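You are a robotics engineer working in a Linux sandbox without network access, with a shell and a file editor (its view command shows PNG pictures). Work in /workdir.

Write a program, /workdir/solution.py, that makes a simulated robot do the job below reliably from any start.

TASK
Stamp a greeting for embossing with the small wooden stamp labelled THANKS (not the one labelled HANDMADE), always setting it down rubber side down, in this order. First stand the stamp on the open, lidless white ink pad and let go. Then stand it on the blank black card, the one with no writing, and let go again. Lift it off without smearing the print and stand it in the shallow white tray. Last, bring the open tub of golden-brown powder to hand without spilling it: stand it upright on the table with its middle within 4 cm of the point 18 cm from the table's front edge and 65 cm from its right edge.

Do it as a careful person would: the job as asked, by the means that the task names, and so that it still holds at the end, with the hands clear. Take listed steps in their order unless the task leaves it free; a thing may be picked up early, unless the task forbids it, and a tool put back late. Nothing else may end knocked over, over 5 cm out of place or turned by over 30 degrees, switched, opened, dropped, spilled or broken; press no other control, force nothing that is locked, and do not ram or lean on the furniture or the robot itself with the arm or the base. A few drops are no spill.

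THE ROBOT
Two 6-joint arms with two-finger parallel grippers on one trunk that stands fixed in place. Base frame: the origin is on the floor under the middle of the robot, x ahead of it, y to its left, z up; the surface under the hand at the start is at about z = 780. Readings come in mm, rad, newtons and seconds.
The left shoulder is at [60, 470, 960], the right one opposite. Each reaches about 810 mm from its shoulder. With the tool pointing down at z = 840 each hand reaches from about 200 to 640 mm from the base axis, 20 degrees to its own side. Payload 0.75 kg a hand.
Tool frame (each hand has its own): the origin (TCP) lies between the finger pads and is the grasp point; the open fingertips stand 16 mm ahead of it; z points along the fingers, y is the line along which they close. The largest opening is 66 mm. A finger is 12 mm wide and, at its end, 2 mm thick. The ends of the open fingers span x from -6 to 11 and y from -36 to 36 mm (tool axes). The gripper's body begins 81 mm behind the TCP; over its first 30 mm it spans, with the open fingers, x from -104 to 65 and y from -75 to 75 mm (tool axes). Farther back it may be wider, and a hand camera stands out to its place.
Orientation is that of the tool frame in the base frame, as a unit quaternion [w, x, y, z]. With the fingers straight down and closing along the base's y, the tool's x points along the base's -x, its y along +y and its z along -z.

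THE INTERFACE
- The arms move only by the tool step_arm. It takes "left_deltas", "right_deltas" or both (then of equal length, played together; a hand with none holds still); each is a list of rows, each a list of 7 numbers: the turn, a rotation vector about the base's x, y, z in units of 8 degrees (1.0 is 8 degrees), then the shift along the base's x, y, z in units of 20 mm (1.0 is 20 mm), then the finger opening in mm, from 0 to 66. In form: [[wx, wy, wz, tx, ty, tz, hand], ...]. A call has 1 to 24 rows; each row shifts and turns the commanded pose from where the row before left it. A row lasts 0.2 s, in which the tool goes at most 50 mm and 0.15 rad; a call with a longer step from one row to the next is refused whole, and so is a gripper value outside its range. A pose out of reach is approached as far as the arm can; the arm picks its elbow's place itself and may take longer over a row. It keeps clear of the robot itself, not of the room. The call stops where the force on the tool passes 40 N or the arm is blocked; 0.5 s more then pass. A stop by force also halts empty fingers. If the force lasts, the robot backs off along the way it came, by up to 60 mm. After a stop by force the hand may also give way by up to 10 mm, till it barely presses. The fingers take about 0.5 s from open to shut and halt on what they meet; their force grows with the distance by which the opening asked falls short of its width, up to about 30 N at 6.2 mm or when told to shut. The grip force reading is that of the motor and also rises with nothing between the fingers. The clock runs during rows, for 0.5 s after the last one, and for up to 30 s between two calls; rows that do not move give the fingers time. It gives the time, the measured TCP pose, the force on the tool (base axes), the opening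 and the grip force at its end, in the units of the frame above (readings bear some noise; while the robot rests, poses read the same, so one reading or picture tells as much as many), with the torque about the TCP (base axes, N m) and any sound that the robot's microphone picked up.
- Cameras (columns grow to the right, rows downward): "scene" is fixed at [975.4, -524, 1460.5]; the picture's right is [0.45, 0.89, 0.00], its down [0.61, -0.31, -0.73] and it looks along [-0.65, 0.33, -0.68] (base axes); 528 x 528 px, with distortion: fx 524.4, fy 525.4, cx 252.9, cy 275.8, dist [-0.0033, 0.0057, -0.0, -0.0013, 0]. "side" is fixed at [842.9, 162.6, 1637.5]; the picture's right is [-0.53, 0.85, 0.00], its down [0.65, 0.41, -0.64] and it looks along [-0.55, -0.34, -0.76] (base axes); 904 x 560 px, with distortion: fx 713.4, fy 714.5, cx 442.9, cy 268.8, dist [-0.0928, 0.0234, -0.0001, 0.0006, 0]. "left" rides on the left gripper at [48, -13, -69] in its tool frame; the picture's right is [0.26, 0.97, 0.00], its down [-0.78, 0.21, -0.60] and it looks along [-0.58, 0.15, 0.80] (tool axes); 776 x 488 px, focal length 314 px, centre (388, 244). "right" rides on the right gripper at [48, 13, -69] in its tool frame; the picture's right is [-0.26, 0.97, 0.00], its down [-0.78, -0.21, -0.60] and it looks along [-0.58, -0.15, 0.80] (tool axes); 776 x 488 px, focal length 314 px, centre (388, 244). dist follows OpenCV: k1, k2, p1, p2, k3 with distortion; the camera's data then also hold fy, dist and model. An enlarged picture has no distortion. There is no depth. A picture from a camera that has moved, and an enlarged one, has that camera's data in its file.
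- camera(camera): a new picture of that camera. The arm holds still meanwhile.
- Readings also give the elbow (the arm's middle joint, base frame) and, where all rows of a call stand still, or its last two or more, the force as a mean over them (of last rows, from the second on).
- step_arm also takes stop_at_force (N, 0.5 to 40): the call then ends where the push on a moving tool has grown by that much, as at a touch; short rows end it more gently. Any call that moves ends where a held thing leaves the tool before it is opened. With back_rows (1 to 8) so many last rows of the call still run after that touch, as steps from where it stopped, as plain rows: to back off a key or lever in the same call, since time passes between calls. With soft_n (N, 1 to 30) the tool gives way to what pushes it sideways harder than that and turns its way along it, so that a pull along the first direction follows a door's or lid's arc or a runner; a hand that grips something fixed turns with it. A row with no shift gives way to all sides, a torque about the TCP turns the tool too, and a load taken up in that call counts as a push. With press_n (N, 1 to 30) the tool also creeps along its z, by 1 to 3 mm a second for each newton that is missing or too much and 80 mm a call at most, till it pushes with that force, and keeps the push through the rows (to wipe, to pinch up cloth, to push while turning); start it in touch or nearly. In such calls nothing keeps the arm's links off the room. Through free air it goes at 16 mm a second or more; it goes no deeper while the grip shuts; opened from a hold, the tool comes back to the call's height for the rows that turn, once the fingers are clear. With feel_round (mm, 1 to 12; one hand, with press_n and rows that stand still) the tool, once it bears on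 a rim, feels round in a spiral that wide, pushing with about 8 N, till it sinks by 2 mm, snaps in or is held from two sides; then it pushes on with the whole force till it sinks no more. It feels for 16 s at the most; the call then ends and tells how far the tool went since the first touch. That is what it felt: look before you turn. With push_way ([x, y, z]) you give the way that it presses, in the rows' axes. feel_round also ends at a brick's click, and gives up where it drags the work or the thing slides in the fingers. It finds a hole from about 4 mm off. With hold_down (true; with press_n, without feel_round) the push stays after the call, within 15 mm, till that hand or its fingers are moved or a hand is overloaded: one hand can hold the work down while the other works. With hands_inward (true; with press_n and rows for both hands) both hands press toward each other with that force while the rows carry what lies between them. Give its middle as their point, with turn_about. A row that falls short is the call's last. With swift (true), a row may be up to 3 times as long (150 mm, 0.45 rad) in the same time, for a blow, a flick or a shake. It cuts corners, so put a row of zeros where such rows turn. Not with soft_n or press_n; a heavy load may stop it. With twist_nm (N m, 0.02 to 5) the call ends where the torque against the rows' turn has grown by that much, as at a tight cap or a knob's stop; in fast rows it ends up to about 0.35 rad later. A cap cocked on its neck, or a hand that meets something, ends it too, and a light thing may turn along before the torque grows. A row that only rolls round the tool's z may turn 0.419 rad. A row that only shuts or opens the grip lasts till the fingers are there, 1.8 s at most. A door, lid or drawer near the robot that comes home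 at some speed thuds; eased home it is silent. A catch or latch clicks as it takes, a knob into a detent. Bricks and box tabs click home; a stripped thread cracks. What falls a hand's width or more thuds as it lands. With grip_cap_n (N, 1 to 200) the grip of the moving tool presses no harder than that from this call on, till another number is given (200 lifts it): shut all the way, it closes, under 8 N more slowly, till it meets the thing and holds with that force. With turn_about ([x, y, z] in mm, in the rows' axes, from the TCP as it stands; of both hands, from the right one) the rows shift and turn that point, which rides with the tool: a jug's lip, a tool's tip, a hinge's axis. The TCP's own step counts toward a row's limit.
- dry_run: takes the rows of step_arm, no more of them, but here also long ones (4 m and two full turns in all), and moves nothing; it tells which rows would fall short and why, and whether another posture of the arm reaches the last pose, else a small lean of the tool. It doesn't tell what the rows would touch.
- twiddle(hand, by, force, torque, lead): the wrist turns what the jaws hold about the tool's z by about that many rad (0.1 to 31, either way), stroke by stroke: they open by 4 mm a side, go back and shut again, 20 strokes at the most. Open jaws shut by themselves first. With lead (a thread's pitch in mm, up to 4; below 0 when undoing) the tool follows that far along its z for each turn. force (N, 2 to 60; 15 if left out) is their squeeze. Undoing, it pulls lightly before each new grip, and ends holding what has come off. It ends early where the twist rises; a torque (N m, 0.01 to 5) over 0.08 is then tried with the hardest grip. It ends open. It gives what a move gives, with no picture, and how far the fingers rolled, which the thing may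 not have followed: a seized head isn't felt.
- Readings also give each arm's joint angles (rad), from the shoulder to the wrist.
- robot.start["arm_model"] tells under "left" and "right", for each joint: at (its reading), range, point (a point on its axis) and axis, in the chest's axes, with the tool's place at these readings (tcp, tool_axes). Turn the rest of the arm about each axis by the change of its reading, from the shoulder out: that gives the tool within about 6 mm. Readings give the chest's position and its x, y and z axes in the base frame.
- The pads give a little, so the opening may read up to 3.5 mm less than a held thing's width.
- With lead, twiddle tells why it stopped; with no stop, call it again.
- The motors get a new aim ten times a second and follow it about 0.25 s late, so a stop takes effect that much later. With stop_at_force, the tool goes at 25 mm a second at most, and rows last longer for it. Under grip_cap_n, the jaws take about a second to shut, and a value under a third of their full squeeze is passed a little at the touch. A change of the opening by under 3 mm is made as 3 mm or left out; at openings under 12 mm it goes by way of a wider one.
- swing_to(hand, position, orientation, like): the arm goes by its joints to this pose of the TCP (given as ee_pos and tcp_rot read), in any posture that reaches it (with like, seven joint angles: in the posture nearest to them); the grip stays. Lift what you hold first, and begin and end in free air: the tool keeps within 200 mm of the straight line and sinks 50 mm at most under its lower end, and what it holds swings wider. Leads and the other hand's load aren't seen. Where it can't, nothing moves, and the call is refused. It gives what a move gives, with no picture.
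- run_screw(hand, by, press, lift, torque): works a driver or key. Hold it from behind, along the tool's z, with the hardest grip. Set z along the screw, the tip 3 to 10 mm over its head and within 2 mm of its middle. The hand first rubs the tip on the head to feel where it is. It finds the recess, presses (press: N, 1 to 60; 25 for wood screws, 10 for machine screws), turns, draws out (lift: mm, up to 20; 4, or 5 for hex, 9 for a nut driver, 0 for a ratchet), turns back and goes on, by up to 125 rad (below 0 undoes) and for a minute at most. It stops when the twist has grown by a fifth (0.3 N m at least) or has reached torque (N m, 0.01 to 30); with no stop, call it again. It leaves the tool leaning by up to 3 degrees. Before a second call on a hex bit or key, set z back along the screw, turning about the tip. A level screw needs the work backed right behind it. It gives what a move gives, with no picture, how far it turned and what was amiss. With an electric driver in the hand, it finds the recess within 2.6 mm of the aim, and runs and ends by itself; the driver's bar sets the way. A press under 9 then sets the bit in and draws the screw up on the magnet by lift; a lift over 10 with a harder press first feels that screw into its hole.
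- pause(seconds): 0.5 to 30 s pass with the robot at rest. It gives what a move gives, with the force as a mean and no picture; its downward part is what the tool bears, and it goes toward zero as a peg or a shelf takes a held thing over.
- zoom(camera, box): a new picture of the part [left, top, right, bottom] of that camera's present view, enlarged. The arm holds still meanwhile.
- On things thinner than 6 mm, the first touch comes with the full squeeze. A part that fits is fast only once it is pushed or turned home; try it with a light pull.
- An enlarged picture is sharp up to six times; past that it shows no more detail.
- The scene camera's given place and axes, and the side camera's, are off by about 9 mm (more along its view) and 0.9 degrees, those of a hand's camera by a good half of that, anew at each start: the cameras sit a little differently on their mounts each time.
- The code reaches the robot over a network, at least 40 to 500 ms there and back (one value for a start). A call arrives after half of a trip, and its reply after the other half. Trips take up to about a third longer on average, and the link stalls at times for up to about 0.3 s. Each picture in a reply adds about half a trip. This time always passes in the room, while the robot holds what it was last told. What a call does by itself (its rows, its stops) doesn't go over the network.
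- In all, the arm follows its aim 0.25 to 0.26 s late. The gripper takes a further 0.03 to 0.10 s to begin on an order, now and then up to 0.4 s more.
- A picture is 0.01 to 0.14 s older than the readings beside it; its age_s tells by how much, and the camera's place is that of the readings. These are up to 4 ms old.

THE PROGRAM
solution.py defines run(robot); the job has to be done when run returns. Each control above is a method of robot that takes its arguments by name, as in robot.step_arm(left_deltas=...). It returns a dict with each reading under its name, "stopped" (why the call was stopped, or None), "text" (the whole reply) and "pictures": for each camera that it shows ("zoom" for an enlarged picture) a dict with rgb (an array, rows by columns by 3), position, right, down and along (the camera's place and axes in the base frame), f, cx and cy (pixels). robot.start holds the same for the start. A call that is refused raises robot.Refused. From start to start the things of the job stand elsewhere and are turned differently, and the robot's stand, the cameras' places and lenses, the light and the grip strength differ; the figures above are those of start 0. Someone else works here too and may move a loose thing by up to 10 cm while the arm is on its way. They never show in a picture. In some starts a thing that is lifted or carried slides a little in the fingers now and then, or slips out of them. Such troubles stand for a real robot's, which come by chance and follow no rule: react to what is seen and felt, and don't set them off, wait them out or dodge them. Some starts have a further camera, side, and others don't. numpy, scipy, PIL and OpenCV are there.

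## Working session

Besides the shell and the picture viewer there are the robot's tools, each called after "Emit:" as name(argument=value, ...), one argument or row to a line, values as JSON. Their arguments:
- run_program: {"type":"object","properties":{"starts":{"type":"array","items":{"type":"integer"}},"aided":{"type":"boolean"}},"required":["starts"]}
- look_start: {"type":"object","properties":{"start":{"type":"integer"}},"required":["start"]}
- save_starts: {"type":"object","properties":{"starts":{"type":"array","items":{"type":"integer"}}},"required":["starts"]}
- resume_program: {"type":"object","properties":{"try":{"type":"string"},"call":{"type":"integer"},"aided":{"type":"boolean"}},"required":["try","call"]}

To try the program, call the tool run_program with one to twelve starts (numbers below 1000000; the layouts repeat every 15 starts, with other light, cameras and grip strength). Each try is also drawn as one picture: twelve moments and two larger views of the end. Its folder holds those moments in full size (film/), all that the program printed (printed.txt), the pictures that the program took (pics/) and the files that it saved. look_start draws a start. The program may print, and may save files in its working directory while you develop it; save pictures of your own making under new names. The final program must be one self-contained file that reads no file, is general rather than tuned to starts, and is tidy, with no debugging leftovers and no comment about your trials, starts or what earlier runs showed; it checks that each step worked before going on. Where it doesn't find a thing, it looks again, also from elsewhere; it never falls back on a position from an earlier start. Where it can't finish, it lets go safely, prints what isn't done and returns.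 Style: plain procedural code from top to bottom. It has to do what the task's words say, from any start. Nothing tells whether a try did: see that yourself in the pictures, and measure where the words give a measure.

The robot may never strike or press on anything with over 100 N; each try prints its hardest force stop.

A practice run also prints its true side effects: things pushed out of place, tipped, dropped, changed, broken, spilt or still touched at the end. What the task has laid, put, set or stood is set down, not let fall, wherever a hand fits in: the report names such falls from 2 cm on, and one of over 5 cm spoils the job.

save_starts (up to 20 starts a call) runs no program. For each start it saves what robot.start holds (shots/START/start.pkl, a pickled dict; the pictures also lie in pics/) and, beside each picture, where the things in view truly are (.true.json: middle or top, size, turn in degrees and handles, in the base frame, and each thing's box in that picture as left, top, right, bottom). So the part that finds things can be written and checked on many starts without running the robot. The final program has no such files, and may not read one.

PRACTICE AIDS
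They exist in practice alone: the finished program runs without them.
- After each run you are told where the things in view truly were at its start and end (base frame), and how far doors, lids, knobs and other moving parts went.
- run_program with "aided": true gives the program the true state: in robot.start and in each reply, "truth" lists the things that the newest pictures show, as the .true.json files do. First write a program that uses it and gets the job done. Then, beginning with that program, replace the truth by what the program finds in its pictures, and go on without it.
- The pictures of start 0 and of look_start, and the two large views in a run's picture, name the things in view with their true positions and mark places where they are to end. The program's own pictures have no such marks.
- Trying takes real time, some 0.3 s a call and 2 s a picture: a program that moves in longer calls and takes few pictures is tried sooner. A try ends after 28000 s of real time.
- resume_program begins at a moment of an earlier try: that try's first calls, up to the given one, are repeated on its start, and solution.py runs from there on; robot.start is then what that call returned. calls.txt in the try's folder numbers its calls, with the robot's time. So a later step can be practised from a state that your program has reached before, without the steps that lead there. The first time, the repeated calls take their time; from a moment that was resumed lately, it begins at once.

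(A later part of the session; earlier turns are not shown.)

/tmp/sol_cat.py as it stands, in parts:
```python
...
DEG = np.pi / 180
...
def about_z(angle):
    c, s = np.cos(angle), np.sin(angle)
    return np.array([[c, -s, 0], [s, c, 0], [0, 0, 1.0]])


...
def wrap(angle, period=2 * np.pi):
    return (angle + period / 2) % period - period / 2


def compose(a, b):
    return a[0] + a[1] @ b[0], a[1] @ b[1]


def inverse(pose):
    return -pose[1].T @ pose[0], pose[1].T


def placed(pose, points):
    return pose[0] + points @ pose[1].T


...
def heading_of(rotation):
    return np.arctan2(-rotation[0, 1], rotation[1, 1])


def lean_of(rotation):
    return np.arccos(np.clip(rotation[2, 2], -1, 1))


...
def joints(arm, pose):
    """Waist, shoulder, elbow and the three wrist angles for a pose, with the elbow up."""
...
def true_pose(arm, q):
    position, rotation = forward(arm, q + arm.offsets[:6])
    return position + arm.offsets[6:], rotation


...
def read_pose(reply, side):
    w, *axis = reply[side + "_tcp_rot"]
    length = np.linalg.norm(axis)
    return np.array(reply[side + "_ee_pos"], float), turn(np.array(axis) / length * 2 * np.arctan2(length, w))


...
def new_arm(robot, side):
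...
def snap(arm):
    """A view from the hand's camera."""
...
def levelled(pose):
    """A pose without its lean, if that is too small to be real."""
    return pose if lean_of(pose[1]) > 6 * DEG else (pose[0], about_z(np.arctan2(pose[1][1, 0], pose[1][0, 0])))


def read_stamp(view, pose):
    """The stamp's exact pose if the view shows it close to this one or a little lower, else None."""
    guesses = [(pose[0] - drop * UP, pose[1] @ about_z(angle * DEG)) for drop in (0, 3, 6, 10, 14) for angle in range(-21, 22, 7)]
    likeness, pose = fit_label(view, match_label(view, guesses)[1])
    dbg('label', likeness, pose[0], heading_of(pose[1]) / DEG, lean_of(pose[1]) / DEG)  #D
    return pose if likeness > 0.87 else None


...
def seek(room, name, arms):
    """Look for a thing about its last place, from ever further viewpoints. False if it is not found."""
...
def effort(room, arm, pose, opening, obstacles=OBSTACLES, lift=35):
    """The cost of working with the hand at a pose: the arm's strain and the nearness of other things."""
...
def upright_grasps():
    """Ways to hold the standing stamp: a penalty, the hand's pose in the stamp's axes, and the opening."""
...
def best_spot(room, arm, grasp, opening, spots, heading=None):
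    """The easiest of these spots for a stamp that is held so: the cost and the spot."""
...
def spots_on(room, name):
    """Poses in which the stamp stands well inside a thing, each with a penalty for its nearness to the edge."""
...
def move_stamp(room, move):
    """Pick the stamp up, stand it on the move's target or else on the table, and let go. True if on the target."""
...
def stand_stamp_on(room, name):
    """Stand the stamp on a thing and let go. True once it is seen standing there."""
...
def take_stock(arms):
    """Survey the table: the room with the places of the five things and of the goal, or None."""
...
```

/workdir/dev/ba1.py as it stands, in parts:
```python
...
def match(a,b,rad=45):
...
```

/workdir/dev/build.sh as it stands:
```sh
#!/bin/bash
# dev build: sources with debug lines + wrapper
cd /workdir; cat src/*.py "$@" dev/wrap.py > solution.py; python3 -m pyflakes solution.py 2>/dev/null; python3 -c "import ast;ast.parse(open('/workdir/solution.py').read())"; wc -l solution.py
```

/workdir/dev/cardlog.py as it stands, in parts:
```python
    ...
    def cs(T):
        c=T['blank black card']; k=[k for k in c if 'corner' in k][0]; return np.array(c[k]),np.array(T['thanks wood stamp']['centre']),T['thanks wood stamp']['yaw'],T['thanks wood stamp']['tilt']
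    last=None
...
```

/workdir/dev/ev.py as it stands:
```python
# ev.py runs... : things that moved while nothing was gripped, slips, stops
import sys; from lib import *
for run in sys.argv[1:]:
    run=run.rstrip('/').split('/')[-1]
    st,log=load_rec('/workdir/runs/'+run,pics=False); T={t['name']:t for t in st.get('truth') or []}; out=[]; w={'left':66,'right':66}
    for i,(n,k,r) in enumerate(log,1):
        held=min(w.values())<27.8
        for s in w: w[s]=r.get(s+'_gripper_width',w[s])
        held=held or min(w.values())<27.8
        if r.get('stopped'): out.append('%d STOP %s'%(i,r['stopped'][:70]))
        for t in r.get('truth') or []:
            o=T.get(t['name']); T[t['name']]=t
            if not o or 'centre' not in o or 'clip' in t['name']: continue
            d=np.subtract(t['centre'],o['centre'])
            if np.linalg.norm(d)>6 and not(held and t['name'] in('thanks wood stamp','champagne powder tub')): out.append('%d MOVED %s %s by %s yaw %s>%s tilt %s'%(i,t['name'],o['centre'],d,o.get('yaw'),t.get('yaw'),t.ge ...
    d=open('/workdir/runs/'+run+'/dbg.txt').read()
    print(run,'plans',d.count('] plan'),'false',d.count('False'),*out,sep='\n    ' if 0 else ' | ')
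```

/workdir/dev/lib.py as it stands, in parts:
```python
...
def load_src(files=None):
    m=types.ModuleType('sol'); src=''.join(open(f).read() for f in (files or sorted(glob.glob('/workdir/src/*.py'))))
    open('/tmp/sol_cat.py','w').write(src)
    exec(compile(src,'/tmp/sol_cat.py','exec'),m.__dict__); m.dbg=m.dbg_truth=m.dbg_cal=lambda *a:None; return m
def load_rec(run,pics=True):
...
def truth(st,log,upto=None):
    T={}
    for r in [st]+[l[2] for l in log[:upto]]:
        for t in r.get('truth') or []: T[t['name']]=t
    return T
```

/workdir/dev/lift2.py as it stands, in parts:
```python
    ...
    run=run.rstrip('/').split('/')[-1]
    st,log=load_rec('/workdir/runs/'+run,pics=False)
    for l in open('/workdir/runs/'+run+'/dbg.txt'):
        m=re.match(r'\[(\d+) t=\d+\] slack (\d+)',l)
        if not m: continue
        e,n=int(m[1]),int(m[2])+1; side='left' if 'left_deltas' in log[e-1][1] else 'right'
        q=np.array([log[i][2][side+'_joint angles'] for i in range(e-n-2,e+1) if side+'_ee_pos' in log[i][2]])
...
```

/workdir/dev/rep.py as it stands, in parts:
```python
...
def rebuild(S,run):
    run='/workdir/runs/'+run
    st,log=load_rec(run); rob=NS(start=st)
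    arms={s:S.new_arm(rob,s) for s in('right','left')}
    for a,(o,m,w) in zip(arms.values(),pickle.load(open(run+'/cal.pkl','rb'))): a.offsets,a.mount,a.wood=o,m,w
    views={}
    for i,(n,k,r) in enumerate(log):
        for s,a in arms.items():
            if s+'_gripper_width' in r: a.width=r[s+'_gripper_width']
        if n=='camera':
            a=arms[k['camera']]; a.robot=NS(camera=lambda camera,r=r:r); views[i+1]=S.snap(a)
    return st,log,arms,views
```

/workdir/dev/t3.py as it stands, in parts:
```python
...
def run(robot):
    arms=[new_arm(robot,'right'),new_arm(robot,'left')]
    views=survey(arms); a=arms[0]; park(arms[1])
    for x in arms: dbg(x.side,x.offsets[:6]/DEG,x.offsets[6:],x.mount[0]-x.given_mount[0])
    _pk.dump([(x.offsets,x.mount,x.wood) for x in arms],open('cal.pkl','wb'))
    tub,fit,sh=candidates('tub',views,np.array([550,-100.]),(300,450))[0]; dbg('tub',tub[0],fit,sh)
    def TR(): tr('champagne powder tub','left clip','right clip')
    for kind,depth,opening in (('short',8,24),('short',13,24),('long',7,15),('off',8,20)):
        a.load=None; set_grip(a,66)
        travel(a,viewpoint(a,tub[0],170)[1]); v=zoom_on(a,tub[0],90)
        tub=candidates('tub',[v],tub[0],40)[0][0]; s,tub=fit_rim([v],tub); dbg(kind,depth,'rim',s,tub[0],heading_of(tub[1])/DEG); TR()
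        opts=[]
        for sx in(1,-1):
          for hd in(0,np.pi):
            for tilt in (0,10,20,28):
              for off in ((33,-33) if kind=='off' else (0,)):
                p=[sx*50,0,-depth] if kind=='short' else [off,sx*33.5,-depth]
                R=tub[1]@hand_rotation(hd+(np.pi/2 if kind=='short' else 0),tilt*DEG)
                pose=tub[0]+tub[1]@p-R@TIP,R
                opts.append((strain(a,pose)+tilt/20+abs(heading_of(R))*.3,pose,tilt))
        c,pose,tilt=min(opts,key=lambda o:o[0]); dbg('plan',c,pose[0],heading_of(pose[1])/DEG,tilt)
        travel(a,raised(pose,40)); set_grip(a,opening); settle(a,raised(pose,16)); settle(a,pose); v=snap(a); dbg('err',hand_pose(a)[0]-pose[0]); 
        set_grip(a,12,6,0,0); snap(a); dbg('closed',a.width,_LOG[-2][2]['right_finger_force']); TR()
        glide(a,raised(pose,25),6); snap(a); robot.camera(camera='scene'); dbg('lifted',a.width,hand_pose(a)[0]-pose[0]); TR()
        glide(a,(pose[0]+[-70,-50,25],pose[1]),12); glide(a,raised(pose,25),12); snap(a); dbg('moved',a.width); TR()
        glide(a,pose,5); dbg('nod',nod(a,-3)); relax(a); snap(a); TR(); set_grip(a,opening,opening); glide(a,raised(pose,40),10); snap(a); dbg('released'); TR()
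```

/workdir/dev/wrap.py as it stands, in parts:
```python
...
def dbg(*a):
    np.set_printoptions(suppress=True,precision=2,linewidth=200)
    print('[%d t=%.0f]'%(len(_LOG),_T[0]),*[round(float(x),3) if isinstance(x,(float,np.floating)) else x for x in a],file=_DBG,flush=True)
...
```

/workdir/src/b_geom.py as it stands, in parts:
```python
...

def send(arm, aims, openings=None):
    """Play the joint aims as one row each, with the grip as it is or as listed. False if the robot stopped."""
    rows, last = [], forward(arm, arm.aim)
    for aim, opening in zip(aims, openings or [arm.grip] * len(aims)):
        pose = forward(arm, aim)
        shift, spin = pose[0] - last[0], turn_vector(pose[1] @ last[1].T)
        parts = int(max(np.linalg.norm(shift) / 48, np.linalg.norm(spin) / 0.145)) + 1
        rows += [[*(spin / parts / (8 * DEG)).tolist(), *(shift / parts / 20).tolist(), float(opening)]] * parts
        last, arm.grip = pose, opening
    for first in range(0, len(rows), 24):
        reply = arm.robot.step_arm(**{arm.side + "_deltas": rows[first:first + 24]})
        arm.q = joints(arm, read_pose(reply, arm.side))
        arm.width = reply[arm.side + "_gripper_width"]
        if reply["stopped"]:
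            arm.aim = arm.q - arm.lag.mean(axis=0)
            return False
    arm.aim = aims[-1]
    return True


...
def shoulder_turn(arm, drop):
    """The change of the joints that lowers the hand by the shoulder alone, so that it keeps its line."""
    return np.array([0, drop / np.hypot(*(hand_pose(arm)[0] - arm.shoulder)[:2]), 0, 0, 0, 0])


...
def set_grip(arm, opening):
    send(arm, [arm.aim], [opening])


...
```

```bash
cd /workdir && cat > dev/lift3.py <<'EOF'
# geometry at each shut on the card against the card's motion
import sys,re; from lib import *
from types import SimpleNamespace as NS
S=load_src(); rows=[]
for run in sys.argv[1:]:
    run=run.rstrip('/').split('/')[-1]
    st,log=load_rec('/workdir/runs/'+run,pics=False); arms={s:S.new_arm(NS(start=st),s) for s in('right','left')}
    for a,(o,m,w) in zip(arms.values(),pickle.load(open('/workdir/runs/'+run+'/cal.pkl','rb'))): a.offsets=o
    lab=None
    for l in open('/workdir/runs/'+run+'/dbg.txt'):
        m=re.match(r'\[(\d+) t=\d+\] label \S+ \[(.*)\] (\S+) (\S+)',l)
        if m: lab=(np.array([float(x) for x in m[2].split()]),S.about_z(float(m[3])*S.DEG))
        m=re.match(r'\[(\d+) t=\d+\] slack (\d+)',l)
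        if not m: continue
        e=int(m[1]); side='left' if 'left_deltas' in log[e-1][1] else 'right'; a=arms[side]
        T0,T1=truth(st,log,e),truth(st,log,e+2)
        if np.hypot(*np.subtract(T0['thanks wood stamp']['centre'],T0['blank black card']['centre'])[:2])>25: continue
        cor=lambda T:np.array([v for k,v in T['blank black card'].items() if 'corner' in k][0])
        d=cor(T1)-cor(T0); d=d.mean(0) if np.abs(d).max()>60 else d
        h0,h1=[S.true_pose(a,S.joints(a,S.read_pose(log[i][2],side))) for i in (e-1,e)]
        rel=S.compose(S.inverse(lab),h0); tip=S.placed(rel,S.TIP)
        roll=np.arcsin(h0[1][2,1])/S.DEG; tw=S.wrap(S.heading_of(rel[1]),np.pi)/S.DEG
        ds=np.subtract(T1['thanks wood stamp']['centre'],T0['thanks wood stamp']['centre'])
        rows.append((np.abs(d).max(),'%-12s %3d %s tilt %2.0f tip along %4.1f across %4.1f above card %4.1f roll %4.1f twist %4.1f | hand moves %s stamp %s | card %s'%(run,e,side[0],180-S.lean_of(h0[1])/S.DEG,tip[0],tip[1],26+tip[2],roll,tw,((h1[0]-h0[0])@lab[1]).round(1),(ds@lab[1]).round(),(np.atleast_2d(d).mean(0)@lab[1]).round(1)[:2])))
for r in sorted(rows,key=lambda r:-r[0]): print('%.0f'%r[0],r[1])
EOF
python3 dev/lift3.py runs/015_* runs/014_start1[68] runs/014_start24 runs/013_* runs/011_* | cut -c1-190 | head -50
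```

```text
5 015_start16  417 l tilt 33 tip along  0.1 across -1.0 above card 11.0 roll  0.4 twist -0.3 | hand moves [-4.7 -0.9 19.6] stamp [-5. -2. 18.] | card [ 0.2 -3.6]
5 015_start4   227 r tilt 28 tip along -0.2 across -0.6 above card  9.9 roll -0.4 twist  0.4 | hand moves [ 1.6 -6.2 21.4] stamp [ 1. -8. 13.] | card [ 0.5 -5.1]
5 015_start4   278 r tilt  0 tip along -1.0 across  0.7 above card  6.1 roll  0.1 twist  0.1 | hand moves [ 5.6 -2.9 21. ] stamp [ 5. -3. 20.] | card [0.2 4.7]
5 014_start16  164 l tilt  8 tip along  0.4 across -1.5 above card  9.6 roll -0.2 twist -0.1 | hand moves [1.4 1.5 6.4] stamp [ 2. -0.  6.] | card [-0.9  2.8]
2 015_start16  314 l tilt  0 tip along -0.5 across  0.3 above card  7.7 roll -0.2 twist -0.1 | hand moves [ 4.7 -3.5 21.9] stamp [ 4. -3. 20.] | card [-0.5  1.7]
2 015_start4   146 r tilt  0 tip along -0.7 across  0.7 above card  8.0 roll -0.0 twist  0.1 | hand moves [ 4.3 -3.5 14.5] stamp [ 4. -4. 14.] | card [ 0.6 -1.9]
2 013_start12  139 l tilt 16 tip along  0.5 across  0.1 above card 11.0 roll  0.2 twist -0.2 | hand moves [-3.4 -2.  14.2] stamp [-3. -2. 13.] | card [0.3 1.5]
2 013_start8   130 l tilt 22 tip along -0.4 across  0.2 above card 10.4 roll -0.3 twist  0.2 | hand moves [ 4.1  1.6 20.2] stamp [ 5.  2. 19.] | card [0.2 1.8]
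2 011_start4   237 r tilt 28 tip along  0.7 across  0.7 above card 11.0 roll -0.3 twist -0.4 | hand moves [-4.7  3.3 21.3] stamp [-5.  5. 20.] | card [-0.1  1.2]
2 011_start4   356 r tilt 22 tip along -0.3 across -0.1 above card 11.0 roll  0.0 twist -0.2 | hand moves [-3.8  3.3 22.3] stamp [-4.  4. 21.] | card [0.3 1.5]
1 015_start16  127 l tilt 28 tip along -0.8 across -1.2 above card  9.1 roll  0.3 twist -0.4 | hand moves [ 2.1  5.2 19.9] stamp [ 3.  4. 19.] | card [-0.6 -1.3]
1 015_start16  170 l tilt 22 tip along -1.2 across -1.2 above card 12.1 roll -0.1 twist -0.3 | hand moves [ 4.6  2.3 18.5] stamp [ 4.  1. 18.] | card [ 0. -1.]
1 015_start16  221 r tilt 16 tip along  2.7 across -1.4 above card  7.4 roll  0.3 twist -0.1 | hand moves [-3.3  4.3 18.1] stamp [-3.  3. 17.] | card [-0.2 -1. ]
1 015_start16  267 l tilt 33 tip along -0.7 across  0.8 above card 11.2 roll  0.5 twist  0.1 | hand moves [ 2.2  3.5 18.8] stamp [ 2.  4. 18.] | card [-0.3  1. ]
1 015_start16  464 l tilt 28 tip along  0.4 across -0.2 above card 11.5 roll -0.0 twist -0.2 | hand moves [-4.   3.5 20.3] stamp [-4.  3. 18.] | card [-0.6  0.3]
1 015_start4   495 l tilt 29 tip along -1.6 across -1.1 above card 12.6 roll  0.0 twist -0.1 | hand moves [-2.3 -0.6 15.7] stamp [-3. -2. 15.] | card [ 0.3 -1.2]
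1 015_start4   564 l tilt 34 tip along  0.2 across -0.4 above card 13.6 roll  0.1 twist  0.1 | hand moves [-3.  -1.  18.2] stamp [-4. -1. 17.] | card [ 0.1 -1.1]
1 015_start8   304 l tilt 28 tip along  0.2 across -1.1 above card 10.7 roll -0.1 twist -0.3 | hand moves [ 3.9  1.3 16.3] stamp [ 4.  1. 15.] | card [-0.2  0.1]
1 015_start8   341 l tilt 22 tip along -1.2 across -1.1 above card  7.8 roll -0.0 twist -0.4 | hand moves [ 3.8  0.8 14.7] stamp [ 4.  1. 14.] | card [ 0.2 -0.1]
1 015_start8   375 l tilt 16 tip along  1.0 across -1.3 above card 11.3 roll -0.2 twist -0.1 | hand moves [ 4.9  1.  18.1] stamp [ 6.  1. 17.] | card [ 0.  -0.6]
1 015_start8   414 l tilt 28 tip along  0.6 across -0.5 above card 11.4 roll -0.2 twist  0.1 | hand moves [ 4.6  0.8 16.9] stamp [ 5.  1. 17.] | card [-0.3  0.7]
1 015_start8   452 r tilt 22 tip along  1.1 across  0.2 above card 12.3 roll -0.3 twist  0.1 | hand moves [-3.   4.4 17.4] stamp [-3.  5. 16.] | card [-0.1  0.3]
1 015_start8   498 l tilt 33 tip along  1.0 across -0.5 above card 10.3 roll  0.7 twist -0.1 | hand moves [0.9 0.8 2.9] stamp [1. 2. 3.] | card [-0.3  0.5]
1 014_start18  153 r tilt 16 tip along  1.0 across  0.9 above card 10.7 roll -0.1 twist  0.4 | hand moves [ 5.6 -2.1 21.5] stamp [ 6. -2. 20.] | card [ 0.6 -0.3]
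1 013_start0   140 r tilt 16 tip along  1.3 across -0.6 above card 10.3 roll -0.5 twist  0.4 | hand moves [-3.3  3.5 14. ] stamp [-3.  3. 13.] | card [ 0.1 -0.5]
1 013_start10  138 l tilt  8 tip along  1.0 across -0.6 above card 10.6 roll  0.2 twist -0.2 | hand moves [-4.  -0.9 17.9] stamp [-5. -2. 17.] | card [-0.2 -0.7]
1 013_start4   150 l tilt 33 tip along  0.3 across -0.9 above card 11.7 roll -0.3 twist -0.2 | hand moves [ 4.3  2.7 18.2] stamp [ 5.  2. 18.] | card [-0.1 -0.5]
1 011_start0   132 r tilt 22 tip along -0.6 across -0.6 above card 10.8 roll  0.2 twist  0.0 | hand moves [-3.4  3.6 18.3] stamp [-4.  3. 18.] | card [-0.  -0.7]
1 011_start0   203 r tilt 28 tip along -0.0 across -0.8 above card 11.4 roll  0.2 twist  0.0 | hand moves [-4.5  4.2 20. ] stamp [-5.  4. 19.] | card [-0.2 -1. ]
1 011_start0   263 r tilt 28 tip along  0.2 across -0.6 above card 12.1 roll -0.3 twist  0.0 | hand moves [-4.9  3.9 21.5] stamp [-5.  3. 21.] | card [ 0.1 -0.5]
1 011_start0   333 r tilt 28 tip along  0.4 across -0.5 above card 11.1 roll  0.0 twist -0.2 | hand moves [-4.5  4.7 20.9] stamp [-4.  4. 20.] | card [-0.1 -0.5]
1 011_start0   386 r tilt  8 tip along  0.2 across -0.6 above card  7.8 roll  0.3 twist -0.2 | hand moves [-2.6  5.2 19.6] stamp [-3.  5. 19.] | card [-0.1 -0.5]
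1 011_start0   411 r tilt 22 tip along -2.5 across -0.2 above card  9.7 roll  0.1 twist  0.2 | hand moves [-4.4  3.6 20.3] stamp [-4.  3. 20.] | card [-0.5 -0.1]
1 011_start0   437 r tilt 22 tip along  0.8 across -0.5 above card 10.8 roll -0.2 twist  0.4 | hand moves [-5.7  4.3 23.3] stamp [-6.  4. 22.] | card [ 0.1 -0.5]
1 011_start4   121 r tilt  8 tip along  0.1 across  2.1 above card 10.6 roll  0.5 twist -0.1 | hand moves [ 4.4 -4.4 23.5] stamp [ 3. -4. 20.] | card [ 0.  -0.2]
1 011_start4   186 r tilt  0 tip along -1.2 across -1.0 above card  9.4 roll  0.4 twist  0.2 | hand moves [-2.7  4.9 20.4] stamp [-4.  4. 19.] | card [ 0.2 -0.3]
1 011_start4   262 r tilt 16 tip along  1.7 across -0.6 above card  9.9 roll  0.0 twist -0.1 | hand moves [-3.8  3.1 21.9] stamp [-4.  3. 22.] | card [ 0.1 -0.5]
1 011_start4   405 r tilt 28 tip along  1.2 across  0.2 above card 10.8 roll -0.3 twist  0.1 | hand moves [-4.8  3.9 21.8] stamp [-5.  5. 21.] | card [0.4 0.8]
0 015_start16  381 l tilt 17 tip along -1.2 across -0.7 above card 12.6 roll  0.1 twist  0.6 | hand moves [-2.5 -3.7 18.2] stamp [-3. -5. 17.] | card [0. 0.]
0 015_start16  506 r tilt 28 tip along  2.1 across  0.0 above card 14.0 roll  0.6 twist -0.1 | hand moves [-0.6 -5.7 21.3] stamp [-0. -6. 17.] | card [0. 0.]
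0 015_start16  543 l tilt 33 tip along -1.7 across  1.1 above card 12.6 roll -0.6 twist -0.3 | hand moves [-2.7  2.9 17.5] stamp [-3.  4. 17.] | card [0. 0.]
0 015_start4   188 l tilt 29 tip along -1.5 across -0.3 above card 11.9 roll -0.0 twist -0.1 | hand moves [-3.9 -3.6 20.6] stamp [-4. -4. 20.] | card [0. 0.]
0 015_start4   317 l tilt 33 tip along -1.1 across -1.2 above card 13.6 roll  0.2 twist -0.0 | hand moves [-3.4 -1.3 17.9] stamp [-4. -2. 17.] | card [0. 0.]
0 015_start4   377 r tilt  8 tip along  2.0 across -0.1 above card  9.1 roll -0.3 twist -0.0 | hand moves [ 2.7 -4.5 18.8] stamp [ 2. -6. 15.] | card [0. 0.]
0 015_start4   535 l tilt 29 tip along -1.6 across  0.2 above card 15.5 roll  0.2 twist -0.2 | hand moves [-2.9 -0.8 15.4] stamp [-4. -1. 15.] | card [0. 0.]
0 015_start8   145 l tilt 29 tip along  1.7 across -1.9 above card 15.8 roll -0.6 twist -0.2 | hand moves [ 2.  -2.3 16.6] stamp [ 2. -4. 16.] | card [0. 0.]
0 015_start8   182 l tilt 33 tip along  1.3 across -1.5 above card 14.4 roll -0.6 twist -0.0 | hand moves [ 3.  -2.6 18.5] stamp [ 4. -4. 17.] | card [0. 0.]
0 015_start8   223 r tilt 22 tip along  1.4 across -0.1 above card 11.7 roll  0.2 twist  0.0 | hand moves [ 1.   4.9 17.9] stamp [ 1.  5. 17.] | card [0. 0.]
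0 015_start8   264 l tilt 22 tip along  0.1 across -0.9 above card 14.8 roll -0.7 twist  0.2 | hand moves [ 1.8 -1.9 14.4] stamp [ 2. -3. 14.] | card [0. 0.]
0 014_start24  171 l tilt 33 tip along  0.8 across  0.4 above card 11.9 roll -0.4 twist  0.3 | hand moves [-2.7  0.4 13.6] stamp [-3.  0. 13.] | card [0. 0.]
```

```bash
cd /workdir && python3 - <<'EOF'
p='src/b_geom.py'; s=open(p).read()
s=s.replace("def send(arm, aims, openings=None):","def send(arm, aims, openings=None, **options):")
s=s.replace('''rows[first:first + 24]})
        arm.q = joints(arm, read_pose(reply, arm.side))
''','''rows[first:first + 24]}, **options)
        arm.q, arm.shoulder_reading = joints(arm, read_pose(reply, arm.side)), reply[arm.side + "_joint angles"][1]
''')
open(p,'w').write(s)
EOF
cat > dev/x_card.py <<'EOF'

VAR = [0]
def shut_while_rising(arm):
    v = VAR[0]
    aim = arm.q - np.where(np.arange(6) == 1, arm.lag[1], arm.lag.mean(axis=0)) + shoulder_turn(arm, 5)
    moved = arm.shoulder_reading - 0.003
    for _ in range(24):
        aim = aim + shoulder_turn(arm, -2)
        if not send(arm, [aim]) or arm.shoulder_reading < moved:
            break
    dbg('slack', _)
    up = lambda hs: [aim + shoulder_turn(arm, -h) for h in hs]
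    lift = up((3, 6, 9, 14, 20, 20))
    if v == 0:    # light grip at rest, then lift
        send(arm, [aim], [0], grip_cap_n=2)
        dbg('light', arm.width)
        send(arm, lift)
        send(arm, [arm.aim], grip_cap_n=200)
    elif v == 1:  # near, then light grip while rising slowly
        set_grip(arm, 34)
        send(arm, up((1, 2, 3, 4, 5, 6, 8, 12, 20, 20)), [0] * 10, grip_cap_n=3)
        dbg('light', arm.width)
        send(arm, [arm.aim], grip_cap_n=200)
    elif v == 2:  # by position: to a light touch, then lift while shutting
        send(arm, [aim] * 4, [36.3, 33.3, 30.3, 27.3])
        dbg('light', arm.width)
        send(arm, up((3, 6, 9, 14, 20, 20, 20)), [27.3] * 3 + [0] * 4)
    dbg('VAR', v)

def do_job(arms, steps):
    room = take_stock(arms)
    stand_stamp_on(room, 'pad')
    rng = np.random.default_rng(int(room.goal[0] * 100))
    spots = [(0, s) for p, s in spots_on(room, 'card') if abs(wrap(heading_of(s[1]) - heading_of(room.places['card'][1]), np.pi / 2)) < 25 * DEG]
    for cyc in range(19):
        opts = []; VAR[0] = cyc % 3
        for arm in arms:
            for pen, grasp, opening in upright_grasps():
                c = pen + effort(room, arm, compose(room.places['stamp'], grasp), opening)
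                if c < 5 and opening < 60:
                    c += best_spot(room, arm, grasp, opening, spots)[0]
                    if c < 6: opts.append((c, arm, grasp, opening))
        opts = [o for o in opts if o[1].side == ('left' if cyc > 9 else 'right')] or opts
        c, arm, grasp, opening = opts[rng.integers(len(opts))]
        dbg('CYCLE', cyc, arm.side, 180 - lean_of(grasp[1]) / DEG, c)
        move_stamp(room, SimpleNamespace(arm=arm, grasp=grasp, opening=opening, target='card', spots=spots))
        st = read_stamp(snap(arm), room.places['stamp'])
        if st is not None: room.places['stamp'] = levelled(st)
        else: seek(room, 'stamp', arms)
EOF
dev/build.sh dev/x_card.py
```

```text
1434 solution.py
```

Emit:
run_program(
  starts=[16,4],
  aided=true,
)

```text
start 16: the program ran to its end; ended at 907 s after 955 calls; force stops 0; side effects: none; picture: runs/016_start16/film.png
truly, at the start (base frame, mm): thanks wood stamp middle [438.0, -215.0, 793.0], turned 27.0 degrees; clear ink pad middle [312.0, -153.0, 787.0], turned -86.0 degrees; blank black card middle [350.0, -20.0, 780.0], its own corners [[315.0, 19.0, 780.0], [319.0, -63.0, 780.0], [385.0, -59.0, 780.0], [381.0, 23.0, 780.0]], 100% lying open; powder catch tray middle [332.0, 186.0, 791.0], turned 155.0 degrees; champagne powder tub middle [547.0, -239.0, 807.0], turned 116.0 degrees; table front strip top [325.0, -150.0, 780.0], turned -90.0 degrees; thank you stamp middle [550.0, 119.0, 788.0], turned -90.0 degrees; left clip middle [569.0, -285.0, 822.0], turned to 62.0 degrees (shut 0.0, open 95.0); right clip middle [524.0, -192.0, 816.0], turned to 96.0 degrees (shut 0.0, open 95.0); love stamp middle [568.0, 127.0, 788.0], turned -90.0 degrees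; big dandelion stamp middle [579.0, 69.0, 788.0], turned -90.0 degrees; second dandelion stamp middle [580.0, 88.0, 788.0], turned -90.0 degrees; hello stamp middle [589.0, 141.0, 788.0], turned -90.0 degrees; clear stamp sheet middle [608.0, 117.0, 786.0], turned -66.0 degrees; powder spoon middle [500.0, -535.0, 787.0], turned 82.0 degrees; wish stamp middle [626.0, 151.0, 788.0], turned -90.0 degrees
truly, at the end (base frame, mm): thanks wood stamp middle [352.0, -22.0, 794.0], turned -106.0 degrees; clear ink pad middle [312.0, -153.0, 787.0], turned -86.0 degrees; blank black card middle [343.0, -25.0, 780.0], its own corners [[307.0, 14.0, 780.0], [313.0, -68.0, 780.0], [379.0, -63.0, 780.0], [373.0, 19.0, 780.0]], 100% lying open; powder catch tray middle [332.0, 186.0, 791.0], turned 155.0 degrees; champagne powder tub middle [547.0, -239.0, 807.0], turned 116.0 degrees; table front strip top [325.0, -150.0, 780.0], turned -90.0 degrees; powder spoon middle [500.0, -535.0, 787.0], turned 82.0 degrees; kraft gift tag middle [510.0, 465.0, 780.0], its own corners [[485.0, 491.0, 780.0], [490.0, 421.0, 780.0], [536.0, 425.0, 780.0], [531.0, 494.0, 780.0]], 100% lying open; blank cream card middle [515.0, 350.0, 780.0], its own corners [[485.0, 397.0, 780.0], [479.0, 307.0, 780.0], [545.0, 303.0, 780.0], [551.0, 392.0, 780.0]], 100% lying open; white gift tag middle [510.0, 575.0, 780.0], its own corners [[490.0, 605.0, 780.0], [484.0, 535.0, 780.0], [529.0, 531.0, 780.0], [535.0, 601.0, 780.0]], 100% lying open; left clip middle [569.0, -285.0, 822.0], turned to 62.0 degrees (shut 0.0, open 95.0); heat tool middle [575.0, -651.0, 805.0], turned -82.0 degrees; fine brush middle [485.0, -710.0, 785.0], turned -88.0 degrees; coral ink lid middle [620.0, 350.0, 793.0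], turned -94.0 degrees; coral ink pad middle [620.0, 350.0, 787.0], turned -94.0 degrees; handmade wood stamp middle [610.0, 550.0, 793.0], turned -98.0 degrees
truly, parts that move: left clip turns from 0 (shut) to 95 (open) degrees: 62 at the start, 62 to 62 on the way, 62 at the end; right clip turns from 0 (shut) to 95 (open) degrees: 96 at the start, 96 to 96 on the way, 96 at the end; heat tool switch slides from 0 (shut) to 8 (open) mm: 0 at the start, 0 to 0 on the way, 0 at the end
Not done: stand the stamp on the ink pad; stand it on the black card; stand it in the tray; fetch the tub.

start 4: the program ran to its end; ended at 1042 s after 835 calls; force stops 0; side effects: none; picture: runs/016_start4/film.png
truly, at the start (base frame, mm): thanks wood stamp middle [489.0, -222.0, 793.0], turned -13.0 degrees; clear ink pad middle [340.0, -116.0, 787.0], turned 66.0 degrees; blank black card middle [450.0, -70.0, 780.0], its own corners [[415.0, -31.0, 780.0], [419.0, -113.0, 780.0], [485.0, -109.0, 780.0], [481.0, -27.0, 780.0]], 100% lying open; powder catch tray middle [465.0, 160.0, 791.0], turned 68.0 degrees; champagne powder tub middle [689.0, -335.0, 807.0], turned 151.0 degrees; table front strip top [425.0, -200.0, 780.0], turned -90.0 degrees; right clip middle [643.0, -309.0, 816.0], turned to 96.0 degrees (shut 0.0, open 95.0); thank you stamp middle [650.0, 69.0, 788.0], turned -90.0 degrees; left clip middle [733.0, -360.0, 822.0], turned to 62.0 degrees (shut 0.0, open 95.0); powder spoon middle [600.0, -585.0, 787.0], turned 82.0 degrees; love stamp middle [668.0, 77.0, 788.0], turned -90.0 degrees; big dandelion stamp middle [679.0, 19.0, 788.0], turned -90.0 degrees; second dandelion stamp middle [680.0, 38.0, 788.0], turned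 -90.0 degrees; clear stamp sheet middle [708.0, 67.0, 786.0], turned -66.0 degrees; wish stamp middle [726.0, 101.0, 788.0], turned -90.0 degrees; blank cream card middle [615.0, 300.0, 780.0], its own corners [[585.0, 347.0, 780.0], [579.0, 257.0, 780.0], [645.0, 253.0, 780.0], [651.0, 343.0, 780.0]], 100% lying open
truly, at the end (base frame, mm): thanks wood stamp middle [449.0, -69.0, 794.0], turned -68.0 degrees; clear ink pad middle [341.0, -115.0, 787.0], turned 66.0 degrees; blank black card middle [453.0, -65.0, 780.0], its own corners [[418.0, -26.0, 780.0], [422.0, -108.0, 780.0], [488.0, -105.0, 780.0], [484.0, -23.0, 780.0]], 100% lying open; powder catch tray middle [465.0, 160.0, 791.0], turned 68.0 degrees; champagne powder tub middle [689.0, -335.0, 807.0], turned 151.0 degrees; table front strip top [425.0, -200.0, 780.0], turned -90.0 degrees; kraft gift tag middle [610.0, 415.0, 780.0], its own corners [[585.0, 441.0, 780.0], [590.0, 371.0, 780.0], [636.0, 375.0, 780.0], [631.0, 445.0, 780.0]], 100% lying open; powder spoon middle [600.0, -585.0, 787.0], turned 82.0 degrees; white gift tag middle [610.0, 525.0, 780.0], its own corners [[590.0, 555.0, 780.0], [583.0, 485.0, 780.0], [629.0, 481.0, 780.0], [635.0, 551.0, 780.0]], 100% lying open; blank cream card middle [615.0, 300.0, 780.0], its own corners [[585.0, 347.0, 780.0], [579.0, 257.0, 780.0], [645.0, 253.0, 780.0], [651.0, 343.0, 780.0]], 100% lying open; right clip middle [643.0, -309.0, 816.0], turned to 96.0 degrees (shut 0.0, open 95.0); handmade wood stamp middle [710.0, 500.0, 793.0], turned -98.0 degrees
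truly, parts that move: right clip turns from 0 (shut) to 95 (open) degrees: 96 at the start, 96 to 96 on the way, 96 at the end; left clip turns from 0 (shut) to 95 (open) degrees: 62 at the start, 62 to 62 on the way, 62 at the end; heat tool switch slides from 0 (shut) to 8 (open) mm: 0 at the start, 0 to 0 on the way, 0 at the end
Not done: stand the stamp on the ink pad; stand it on the black card; stand it in the tray; fetch the tub.
```

```bash
cd /workdir && cat > dev/var.py <<'EOF'
# card motion per call for each closing variant
import sys,re; from lib import *
rows=[]
for run in sys.argv[1:]:
    run=run.rstrip('/').split('/')[-1]
    st,log=load_rec('/workdir/runs/'+run,pics=False); light=''
    for l in open('/workdir/runs/'+run+'/dbg.txt'):
        m=re.match(r'\[(\d+) t=\d+\] slack (\d+)',l)
        if m: e=int(m[1])
        m=re.match(r'\[(\d+) t=\d+\] VAR (\d+)',l)
        if not m: continue
        f,v=int(m[1]),int(m[2]); side='left' if 'left_deltas' in log[e-1][1] else 'right'
        Ts=[truth(st,log,i) for i in range(e,f+1)]
        if np.hypot(*np.subtract(Ts[0]['thanks wood stamp']['centre'],Ts[0]['blank black card']['centre'])[:2])>25: continue
        cor=lambda T:np.array([v for k,v in T['blank black card'].items() if 'corner' in k][0])
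        y=np.radians(Ts[0]['thanks wood stamp']['yaw']); ac=np.array([-np.sin(y),np.cos(y),0])
        s=''
        for i,(a,b) in enumerate(zip(Ts,Ts[1:])):
            r=log[e+i][2]; ds=np.subtract(b['thanks wood stamp']['centre'],a['thanks wood stamp']['centre'])
            s+=' | %.1fs w%.1f F%.0f card %4.1f st %2.0f,%2.0f hz %2.0f'%(r['time']-log[e+i-1][2]['time'],r[side+'_gripper_width'],r[side+'_finger_force'],np.linalg.norm((cor(b)-cor(a)).mean(0)),ds@ac,ds[2],r[side+'_ee_pos'][2]-log[e+i-1][2][side+'_ee_pos'][2])
        tot=np.linalg.norm((cor(Ts[-1])-cor(Ts[0])).mean(0))
        rows.append((v,tot,'%s %3d %s'%(run[9:],e,side[0])+s))
for v in sorted({r[0] for r in rows}):
    print('VAR',v,'mean',np.mean([r[1] for r in rows if r[0]==v]).round(2),sorted(round(float(r[1]),1) for r in rows if r[0]==v))
    for r in sorted([r for r in rows if r[0]==v],key=lambda r:-r[1])[:5]: print('  %.1f'%r[1],r[2])
EOF
python3 dev/var.py runs/016_*; python3 dev/ev.py runs/016_*; python3 dev/cardlog.py 016_start16 016_start4 | grep open | awk '{for(i=1;i<=NF;i++) if($i=="max") printf "%s ",$(i+1)}'
```

```text
VAR 0 mean 0.24 [0.0, 0.0, 0.0, 0.0, 0.0, 0.0, 0.0, 0.0, 0.0, 0.5, 1.1, 1.3]
  1.3 16 922 l | 2.8s w27.8 F4 card  1.3 st -1, 0 hz  2 | 1.8s w27.8 F4 card  0.0 st  1,17 hz 16 | 0.8s w26.9 F31 card  0.0 st  0, 0 hz  0
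  1.1 16 474 r | 2.9s w27.8 F3 card  1.1 st  1, 0 hz  1 | 1.8s w27.8 F4 card  0.0 st -4,16 hz 17 | 1.2s w26.9 F30 card  0.0 st  0, 2 hz  2
  0.5 16 783 l | 2.9s w27.8 F4 card  0.5 st  3, 0 hz  1 | 1.8s w27.8 F4 card  0.0 st  1,18 hz 18 | 1.2s w26.9 F31 card  0.0 st  0, 1 hz  0
  0.0 16 219 r | 2.8s w27.8 F4 card  0.0 st  0, 0 hz  1 | 1.8s w27.8 F4 card  0.0 st -3,17 hz 17 | 0.8s w26.9 F31 card  0.0 st -1, 2 hz  2
  0.0 16 346 r | 2.9s w27.8 F4 card  0.0 st -1, 0 hz  2 | 1.7s w27.8 F4 card  0.0 st -4,18 hz 18 | 1.3s w26.9 F30 card  0.0 st  0, 2 hz  2
VAR 1 mean 0.79 [0.0, 0.0, 0.0, 0.2, 0.5, 0.8, 0.8, 1.1, 1.6, 1.8, 2.0]
  2.0 16 259 r | 0.9s w33.9 F0 card  0.0 st  0, 0 hz  1 | 2.6s w27.8 F3 card  2.0 st -4,19 hz 20 | 1.0s w26.9 F30 card  0.0 st  0, 1 hz  1
  1.8 4 606 r | 1.2s w34.0 F0 card  0.0 st  0, 0 hz  1 | 2.8s w27.8 F4 card  1.8 st  4,16 hz 17 | 1.0s w27.0 F30 card  0.0 st  0, 1 hz  1
  1.6 4 127 r | 1.2s w33.8 F0 card  0.0 st  0, 0 hz  1 | 2.8s w27.8 F3 card  1.6 st -4,20 hz 20 | 1.0s w27.0 F31 card  0.0 st  0, 0 hz  0
  1.1 4 736 l | 1.2s w34.0 F0 card  0.0 st  0, 0 hz  3 | 2.7s w27.8 F3 card  1.1 st  2,18 hz 19 | 1.6s w27.0 F32 card  0.0 st  0, 0 hz  0
  0.8 16 134 r | 1.0s w33.9 F0 card  0.0 st  0, 0 hz  1 | 2.6s w27.8 F4 card  0.8 st -6,15 hz 16 | 1.3s w26.9 F30 card  0.0 st  0, 1 hz  1
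VAR 2 mean 0.55 [0.0, 0.0, 0.0, 0.0, 0.0, 0.0, 0.0, 0.2, 0.5, 0.6, 2.1, 3.2]
  3.2 4 315 r | 2.5s w27.8 F3 card  3.2 st -3, 0 hz  1 | 2.1s w27.0 F32 card  0.0 st -5,17 hz 17
  2.1 4 166 r | 1.6s w27.8 F3 card  2.1 st -2, 0 hz  0 | 2.2s w27.0 F30 card  0.0 st -4,17 hz 18
  0.6 16 434 r | 2.1s w27.8 F3 card  0.6 st  0, 0 hz  2 | 1.9s w26.9 F30 card  0.0 st -4,17 hz 17
  0.5 16 570 l | 2.3s w27.8 F3 card  0.5 st  0, 0 hz  1 | 2.0s w26.9 F30 card  0.0 st  3,19 hz 18
  0.2 16 876 l | 2.4s w26.9 F31 card  0.2 st  1, 0 hz  3 | 2.0s w26.9 F31 card  0.0 st  1,14 hz 14
016_start16 | plans | 1 | false | 1 | 136 MOVED thanks wood stamp [349.0, -20.0, 794.0] by [ 2.  6. 15.] yaw 164.0>164.0 tilt 2 | 174 STOP stopped in row 4 (right hand): the held thing left the tool; the comma | 221 MOVED thanks wood stamp [350.0, -21.0, 794.0] by [ 2.  3. 17.] yaw 162.0>162.0 tilt 2 | 261 MOVED thanks wood stamp [348.0, -21.0, 794.0] by [ 2.  6. 19.] yaw 112.0>112.0 tilt 2 | 303 STOP stopped in row 4 (right hand): the held thing left the tool; the comma | 348 MOVED thanks wood stamp [350.0, -17.0, 794.0] by [ 2.  4. 18.] yaw 163.0>163.0 tilt 2 | 391 MOVED thanks wood stamp [347.0, -18.0, 794.0] by [ 2.  5. 19.] yaw 164.0>164.0 tilt 2 | 476 MOVED thanks wood stamp [349.0, -18.0, 794.0] by [ 2.  4. 16.] yaw 164.0>164.0 tilt 2 | 533 MOVED thanks wood stamp [349.0, -19.0, 794.0] by [ 2. -4. 17.] yaw 162.0>162.0 tilt 2 | 678 MOVED thanks wood stamp [349.0, -18.0, 794.0] by [ 2. -5. 15.] yaw 163.0>163.0 tilt 2 | 785 MOVED thanks wood stamp [351.0, -18.0, 794.0] by [ 2. -5. 18.] yaw -77.0>-77.0 tilt 2 | 839 MOVED thanks wood stamp [349.0, -20.0, 794.0] by [ 5. -5. 18.] yaw -105.0>-105.0 tilt 2 | 877 STOP stopped in row 4 (left hand): the held thing left the tool; the comman | 924 MOVED thanks wood stamp [349.0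, -22.0, 794.0] by [ 2. -4. 17.] yaw -76.0>-76.0 tilt 2
016_start4 | plans | 1 | false | 2 | 129 MOVED thanks wood stamp [451.0, -68.0, 794.0] by [ 5.  4. 20.] yaw 73.0>73.0 tilt 2 | 213 MOVED thanks wood stamp [448.0, -69.0, 794.0] by [ 5.  3. 18.] yaw 73.0>73.0 tilt 2 | 266 MOVED thanks wood stamp [450.0, -69.0, 794.0] by [ 5.  4. 19.] yaw 73.0>73.0 tilt 2 | 361 MOVED thanks wood stamp [452.0, -71.0, 794.0] by [ 4.  3. 15.] yaw 73.0>73.0 tilt 2 | 395 MOVED thanks wood stamp [450.0, -68.0, 794.0] by [ 4.  3. 12.] yaw 72.0>73.0 tilt 3 | 469 MOVED thanks wood stamp [450.0, -70.0, 794.0] by [ 3.  5. 18.] yaw -7.0>-7.0 tilt 2 | 571 MOVED thanks wood stamp [450.0, -67.0, 794.0] by [ 4.  4. 18.] yaw 3.0>3.0 tilt 2 | 608 MOVED thanks wood stamp [451.0, -69.0, 794.0] by [ 3.  4. 16.] yaw 3.0>2.0 tilt 2 | 674 MOVED thanks wood stamp [449.0, -69.0, 794.0] by [ 3.  2. 15.] yaw 2.0>2.0 tilt 2 | 738 MOVED thanks wood stamp [449.0, -68.0, 794.0] by [ 4. -4. 18.] yaw -66.0>-66.0 tilt 2 | 813 MOVED thanks wood stamp [450.0, -70.0, 794.0] by [ 4. -2. 18.] yaw -68.0>-67.0 tilt 2
1.0 1.0 2.0 1.0 1.0 1.0 1.0 1.0 2.0 1.0 1.0 0.0 0.0 2.0 1.0 1.0 2.0 1.0 1.0 1.0 0.0 1.0 1.0 1.0 1.0 0.0 1.0 1.0 1.0 1.0 1.0 1.0 1.0 1.0 2.0 1.0 1.0 1.0 
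```

```bash
cd /workdir && cat > dev/var2.py <<'EOF'
import sys,re; from lib import *
from types import SimpleNamespace as NS
S=load_src()
for run in sys.argv[2:]:
    run=run.rstrip('/').split('/')[-1]
    st,log=load_rec('/workdir/runs/'+run,pics=False); arms={s:S.new_arm(NS(start=st),s) for s in('right','left')}
    for a,(o,m,w) in zip(arms.values(),pickle.load(open('/workdir/runs/'+run+'/cal.pkl','rb'))): a.offsets=o
    for l in open('/workdir/runs/'+run+'/dbg.txt'):
        m=re.match(r'\[(\d+) t=\d+\] label \S+ \[(.*)\] (\S+) (\S+)',l)
        if m: lab=(np.array([float(x) for x in m[2].split()]),S.about_z(float(m[3])*S.DEG))
        m=re.match(r'\[(\d+) t=\d+\] centre \[(.*)\]',l)
        if m: cen=float(m[2].split()[1])
        m=re.match(r'\[(\d+) t=\d+\] light',l)
        if m: e=int(m[1])-1
        m=re.match(r'\[(\d+) t=\d+\] VAR (\d+)',l)
        if not m or m[2] not in sys.argv[1]: continue
        side='left' if 'left_deltas' in log[e][1] else 'right'; a=arms[side]
        T0,T1,T2=[truth(st,log,e+i) for i in range(3)]
        if np.hypot(*np.subtract(T0['thanks wood stamp']['centre'],T0['blank black card']['centre'])[:2])>25: continue
        cor=lambda T:np.array([v for k,v in T['blank black card'].items() if 'corner' in k][0]).mean(0)
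        i0=e-1 if side+'_ee_pos' in log[e-1][2] else e-2
        h0,h1=[S.true_pose(a,S.joints(a,S.read_pose(log[i][2],side))) for i in (i0,e)]
        t0,t1=[S.placed(S.compose(S.inverse(lab),h),S.TIP) for h in (h0,h1)]
        ds=np.subtract(T1['thanks wood stamp']['centre'],T0['thanks wood stamp']['centre'])
        print('V'+m[2],run[9:],e,side[0],'centred %4.1f'%cen,'tip before',t0.round(1),'after',t1.round(1),'stamp',(ds@lab[1]).round(1)[:2],'yaw',T1['thanks wood stamp']['yaw']-T0['thanks wood stamp']['yaw'],'card',((cor(T1)-cor(T0))@lab[1]).round(1)[:2],'in lift',((cor(T2)-cor(T1))@lab[1]).round(1)[:2])
EOF
python3 dev/var2.py 0 runs/016_*
```

```text
V0 16 219 r centred  0.4 tip before [ -1.9   0.  -13.4] after [ -1.7   0.  -12.8] stamp [0. 0.] yaw -1.0 card [0. 0.] in lift [0. 0.]
V0 16 346 r centred  0.5 tip before [ -0.5  -0.6 -15. ] after [ -0.3  -0.5 -13.2] stamp [ 0.3 -1. ] yaw 0.0 card [0. 0.] in lift [0. 0.]
V0 16 474 r centred  0.5 tip before [ -0.1   0.7 -17.4] after [ -0.2   0.7 -16.2] stamp [-0.3  1. ] yaw 0.0 card [0.2 1.1] in lift [0. 0.]
V0 16 636 l centred  0.2 tip before [ -2.4   0.  -15. ] after [ -2.4   1.1 -14. ] stamp [-0.3  1. ] yaw 0.0 card [0. 0.] in lift [0. 0.]
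V0 16 783 l centred  0.5 tip before [  1.9   1.2 -11.4] after [ 2.1  2.5 -9.9] stamp [-0.3  3.1] yaw -1.0 card [0.1 0.5] in lift [0. 0.]
V0 16 922 l centred -0.6 tip before [  0.4  -0.8 -15.8] after [  0.9  -0.9 -13.9] stamp [-0.2 -1. ] yaw 0.0 card [-0.  -1.3] in lift [0. 0.]
V0 4 211 r centred -0.6 tip before [  2.3   1.8 -16.1] after [  2.8   1.1 -13.5] stamp [1.  0.3] yaw 0.0 card [0. 0.] in lift [0. 0.]
V0 4 359 r centred -0.2 tip before [  0.2  -0.6 -16.7] after [  0.8  -0.4 -15. ] stamp [ 0.3 -1. ] yaw 0.0 card [0. 0.] in lift [0. 0.]
V0 4 467 r centred  0.1 tip before [ -1.4  -0.4 -14.1] after [ -1.2   0.2 -12.7] stamp [0. 0.] yaw 0.0 card [0. 0.] in lift [0. 0.]
V0 4 569 r centred  0.3 tip before [  0.5   1.2 -16.5] after [  0.9   0.9 -14.1] stamp [ 1.  -0.1] yaw 0.0 card [0. 0.] in lift [0. 0.]
V0 4 672 r centred  0.1 tip before [ -1.5   0.5 -15. ] after [  0.    0.2 -12.2] stamp [0. 0.] yaw -1.0 card [0. 0.] in lift [0. 0.]
V0 4 811 l centred  0.1 tip before [  0.1  -0.4 -11.6] after [ 1.1 -0.5 -8.7] stamp [ 0.9 -0.4] yaw -1.0 card [0. 0.] in lift [0. 0.]
```

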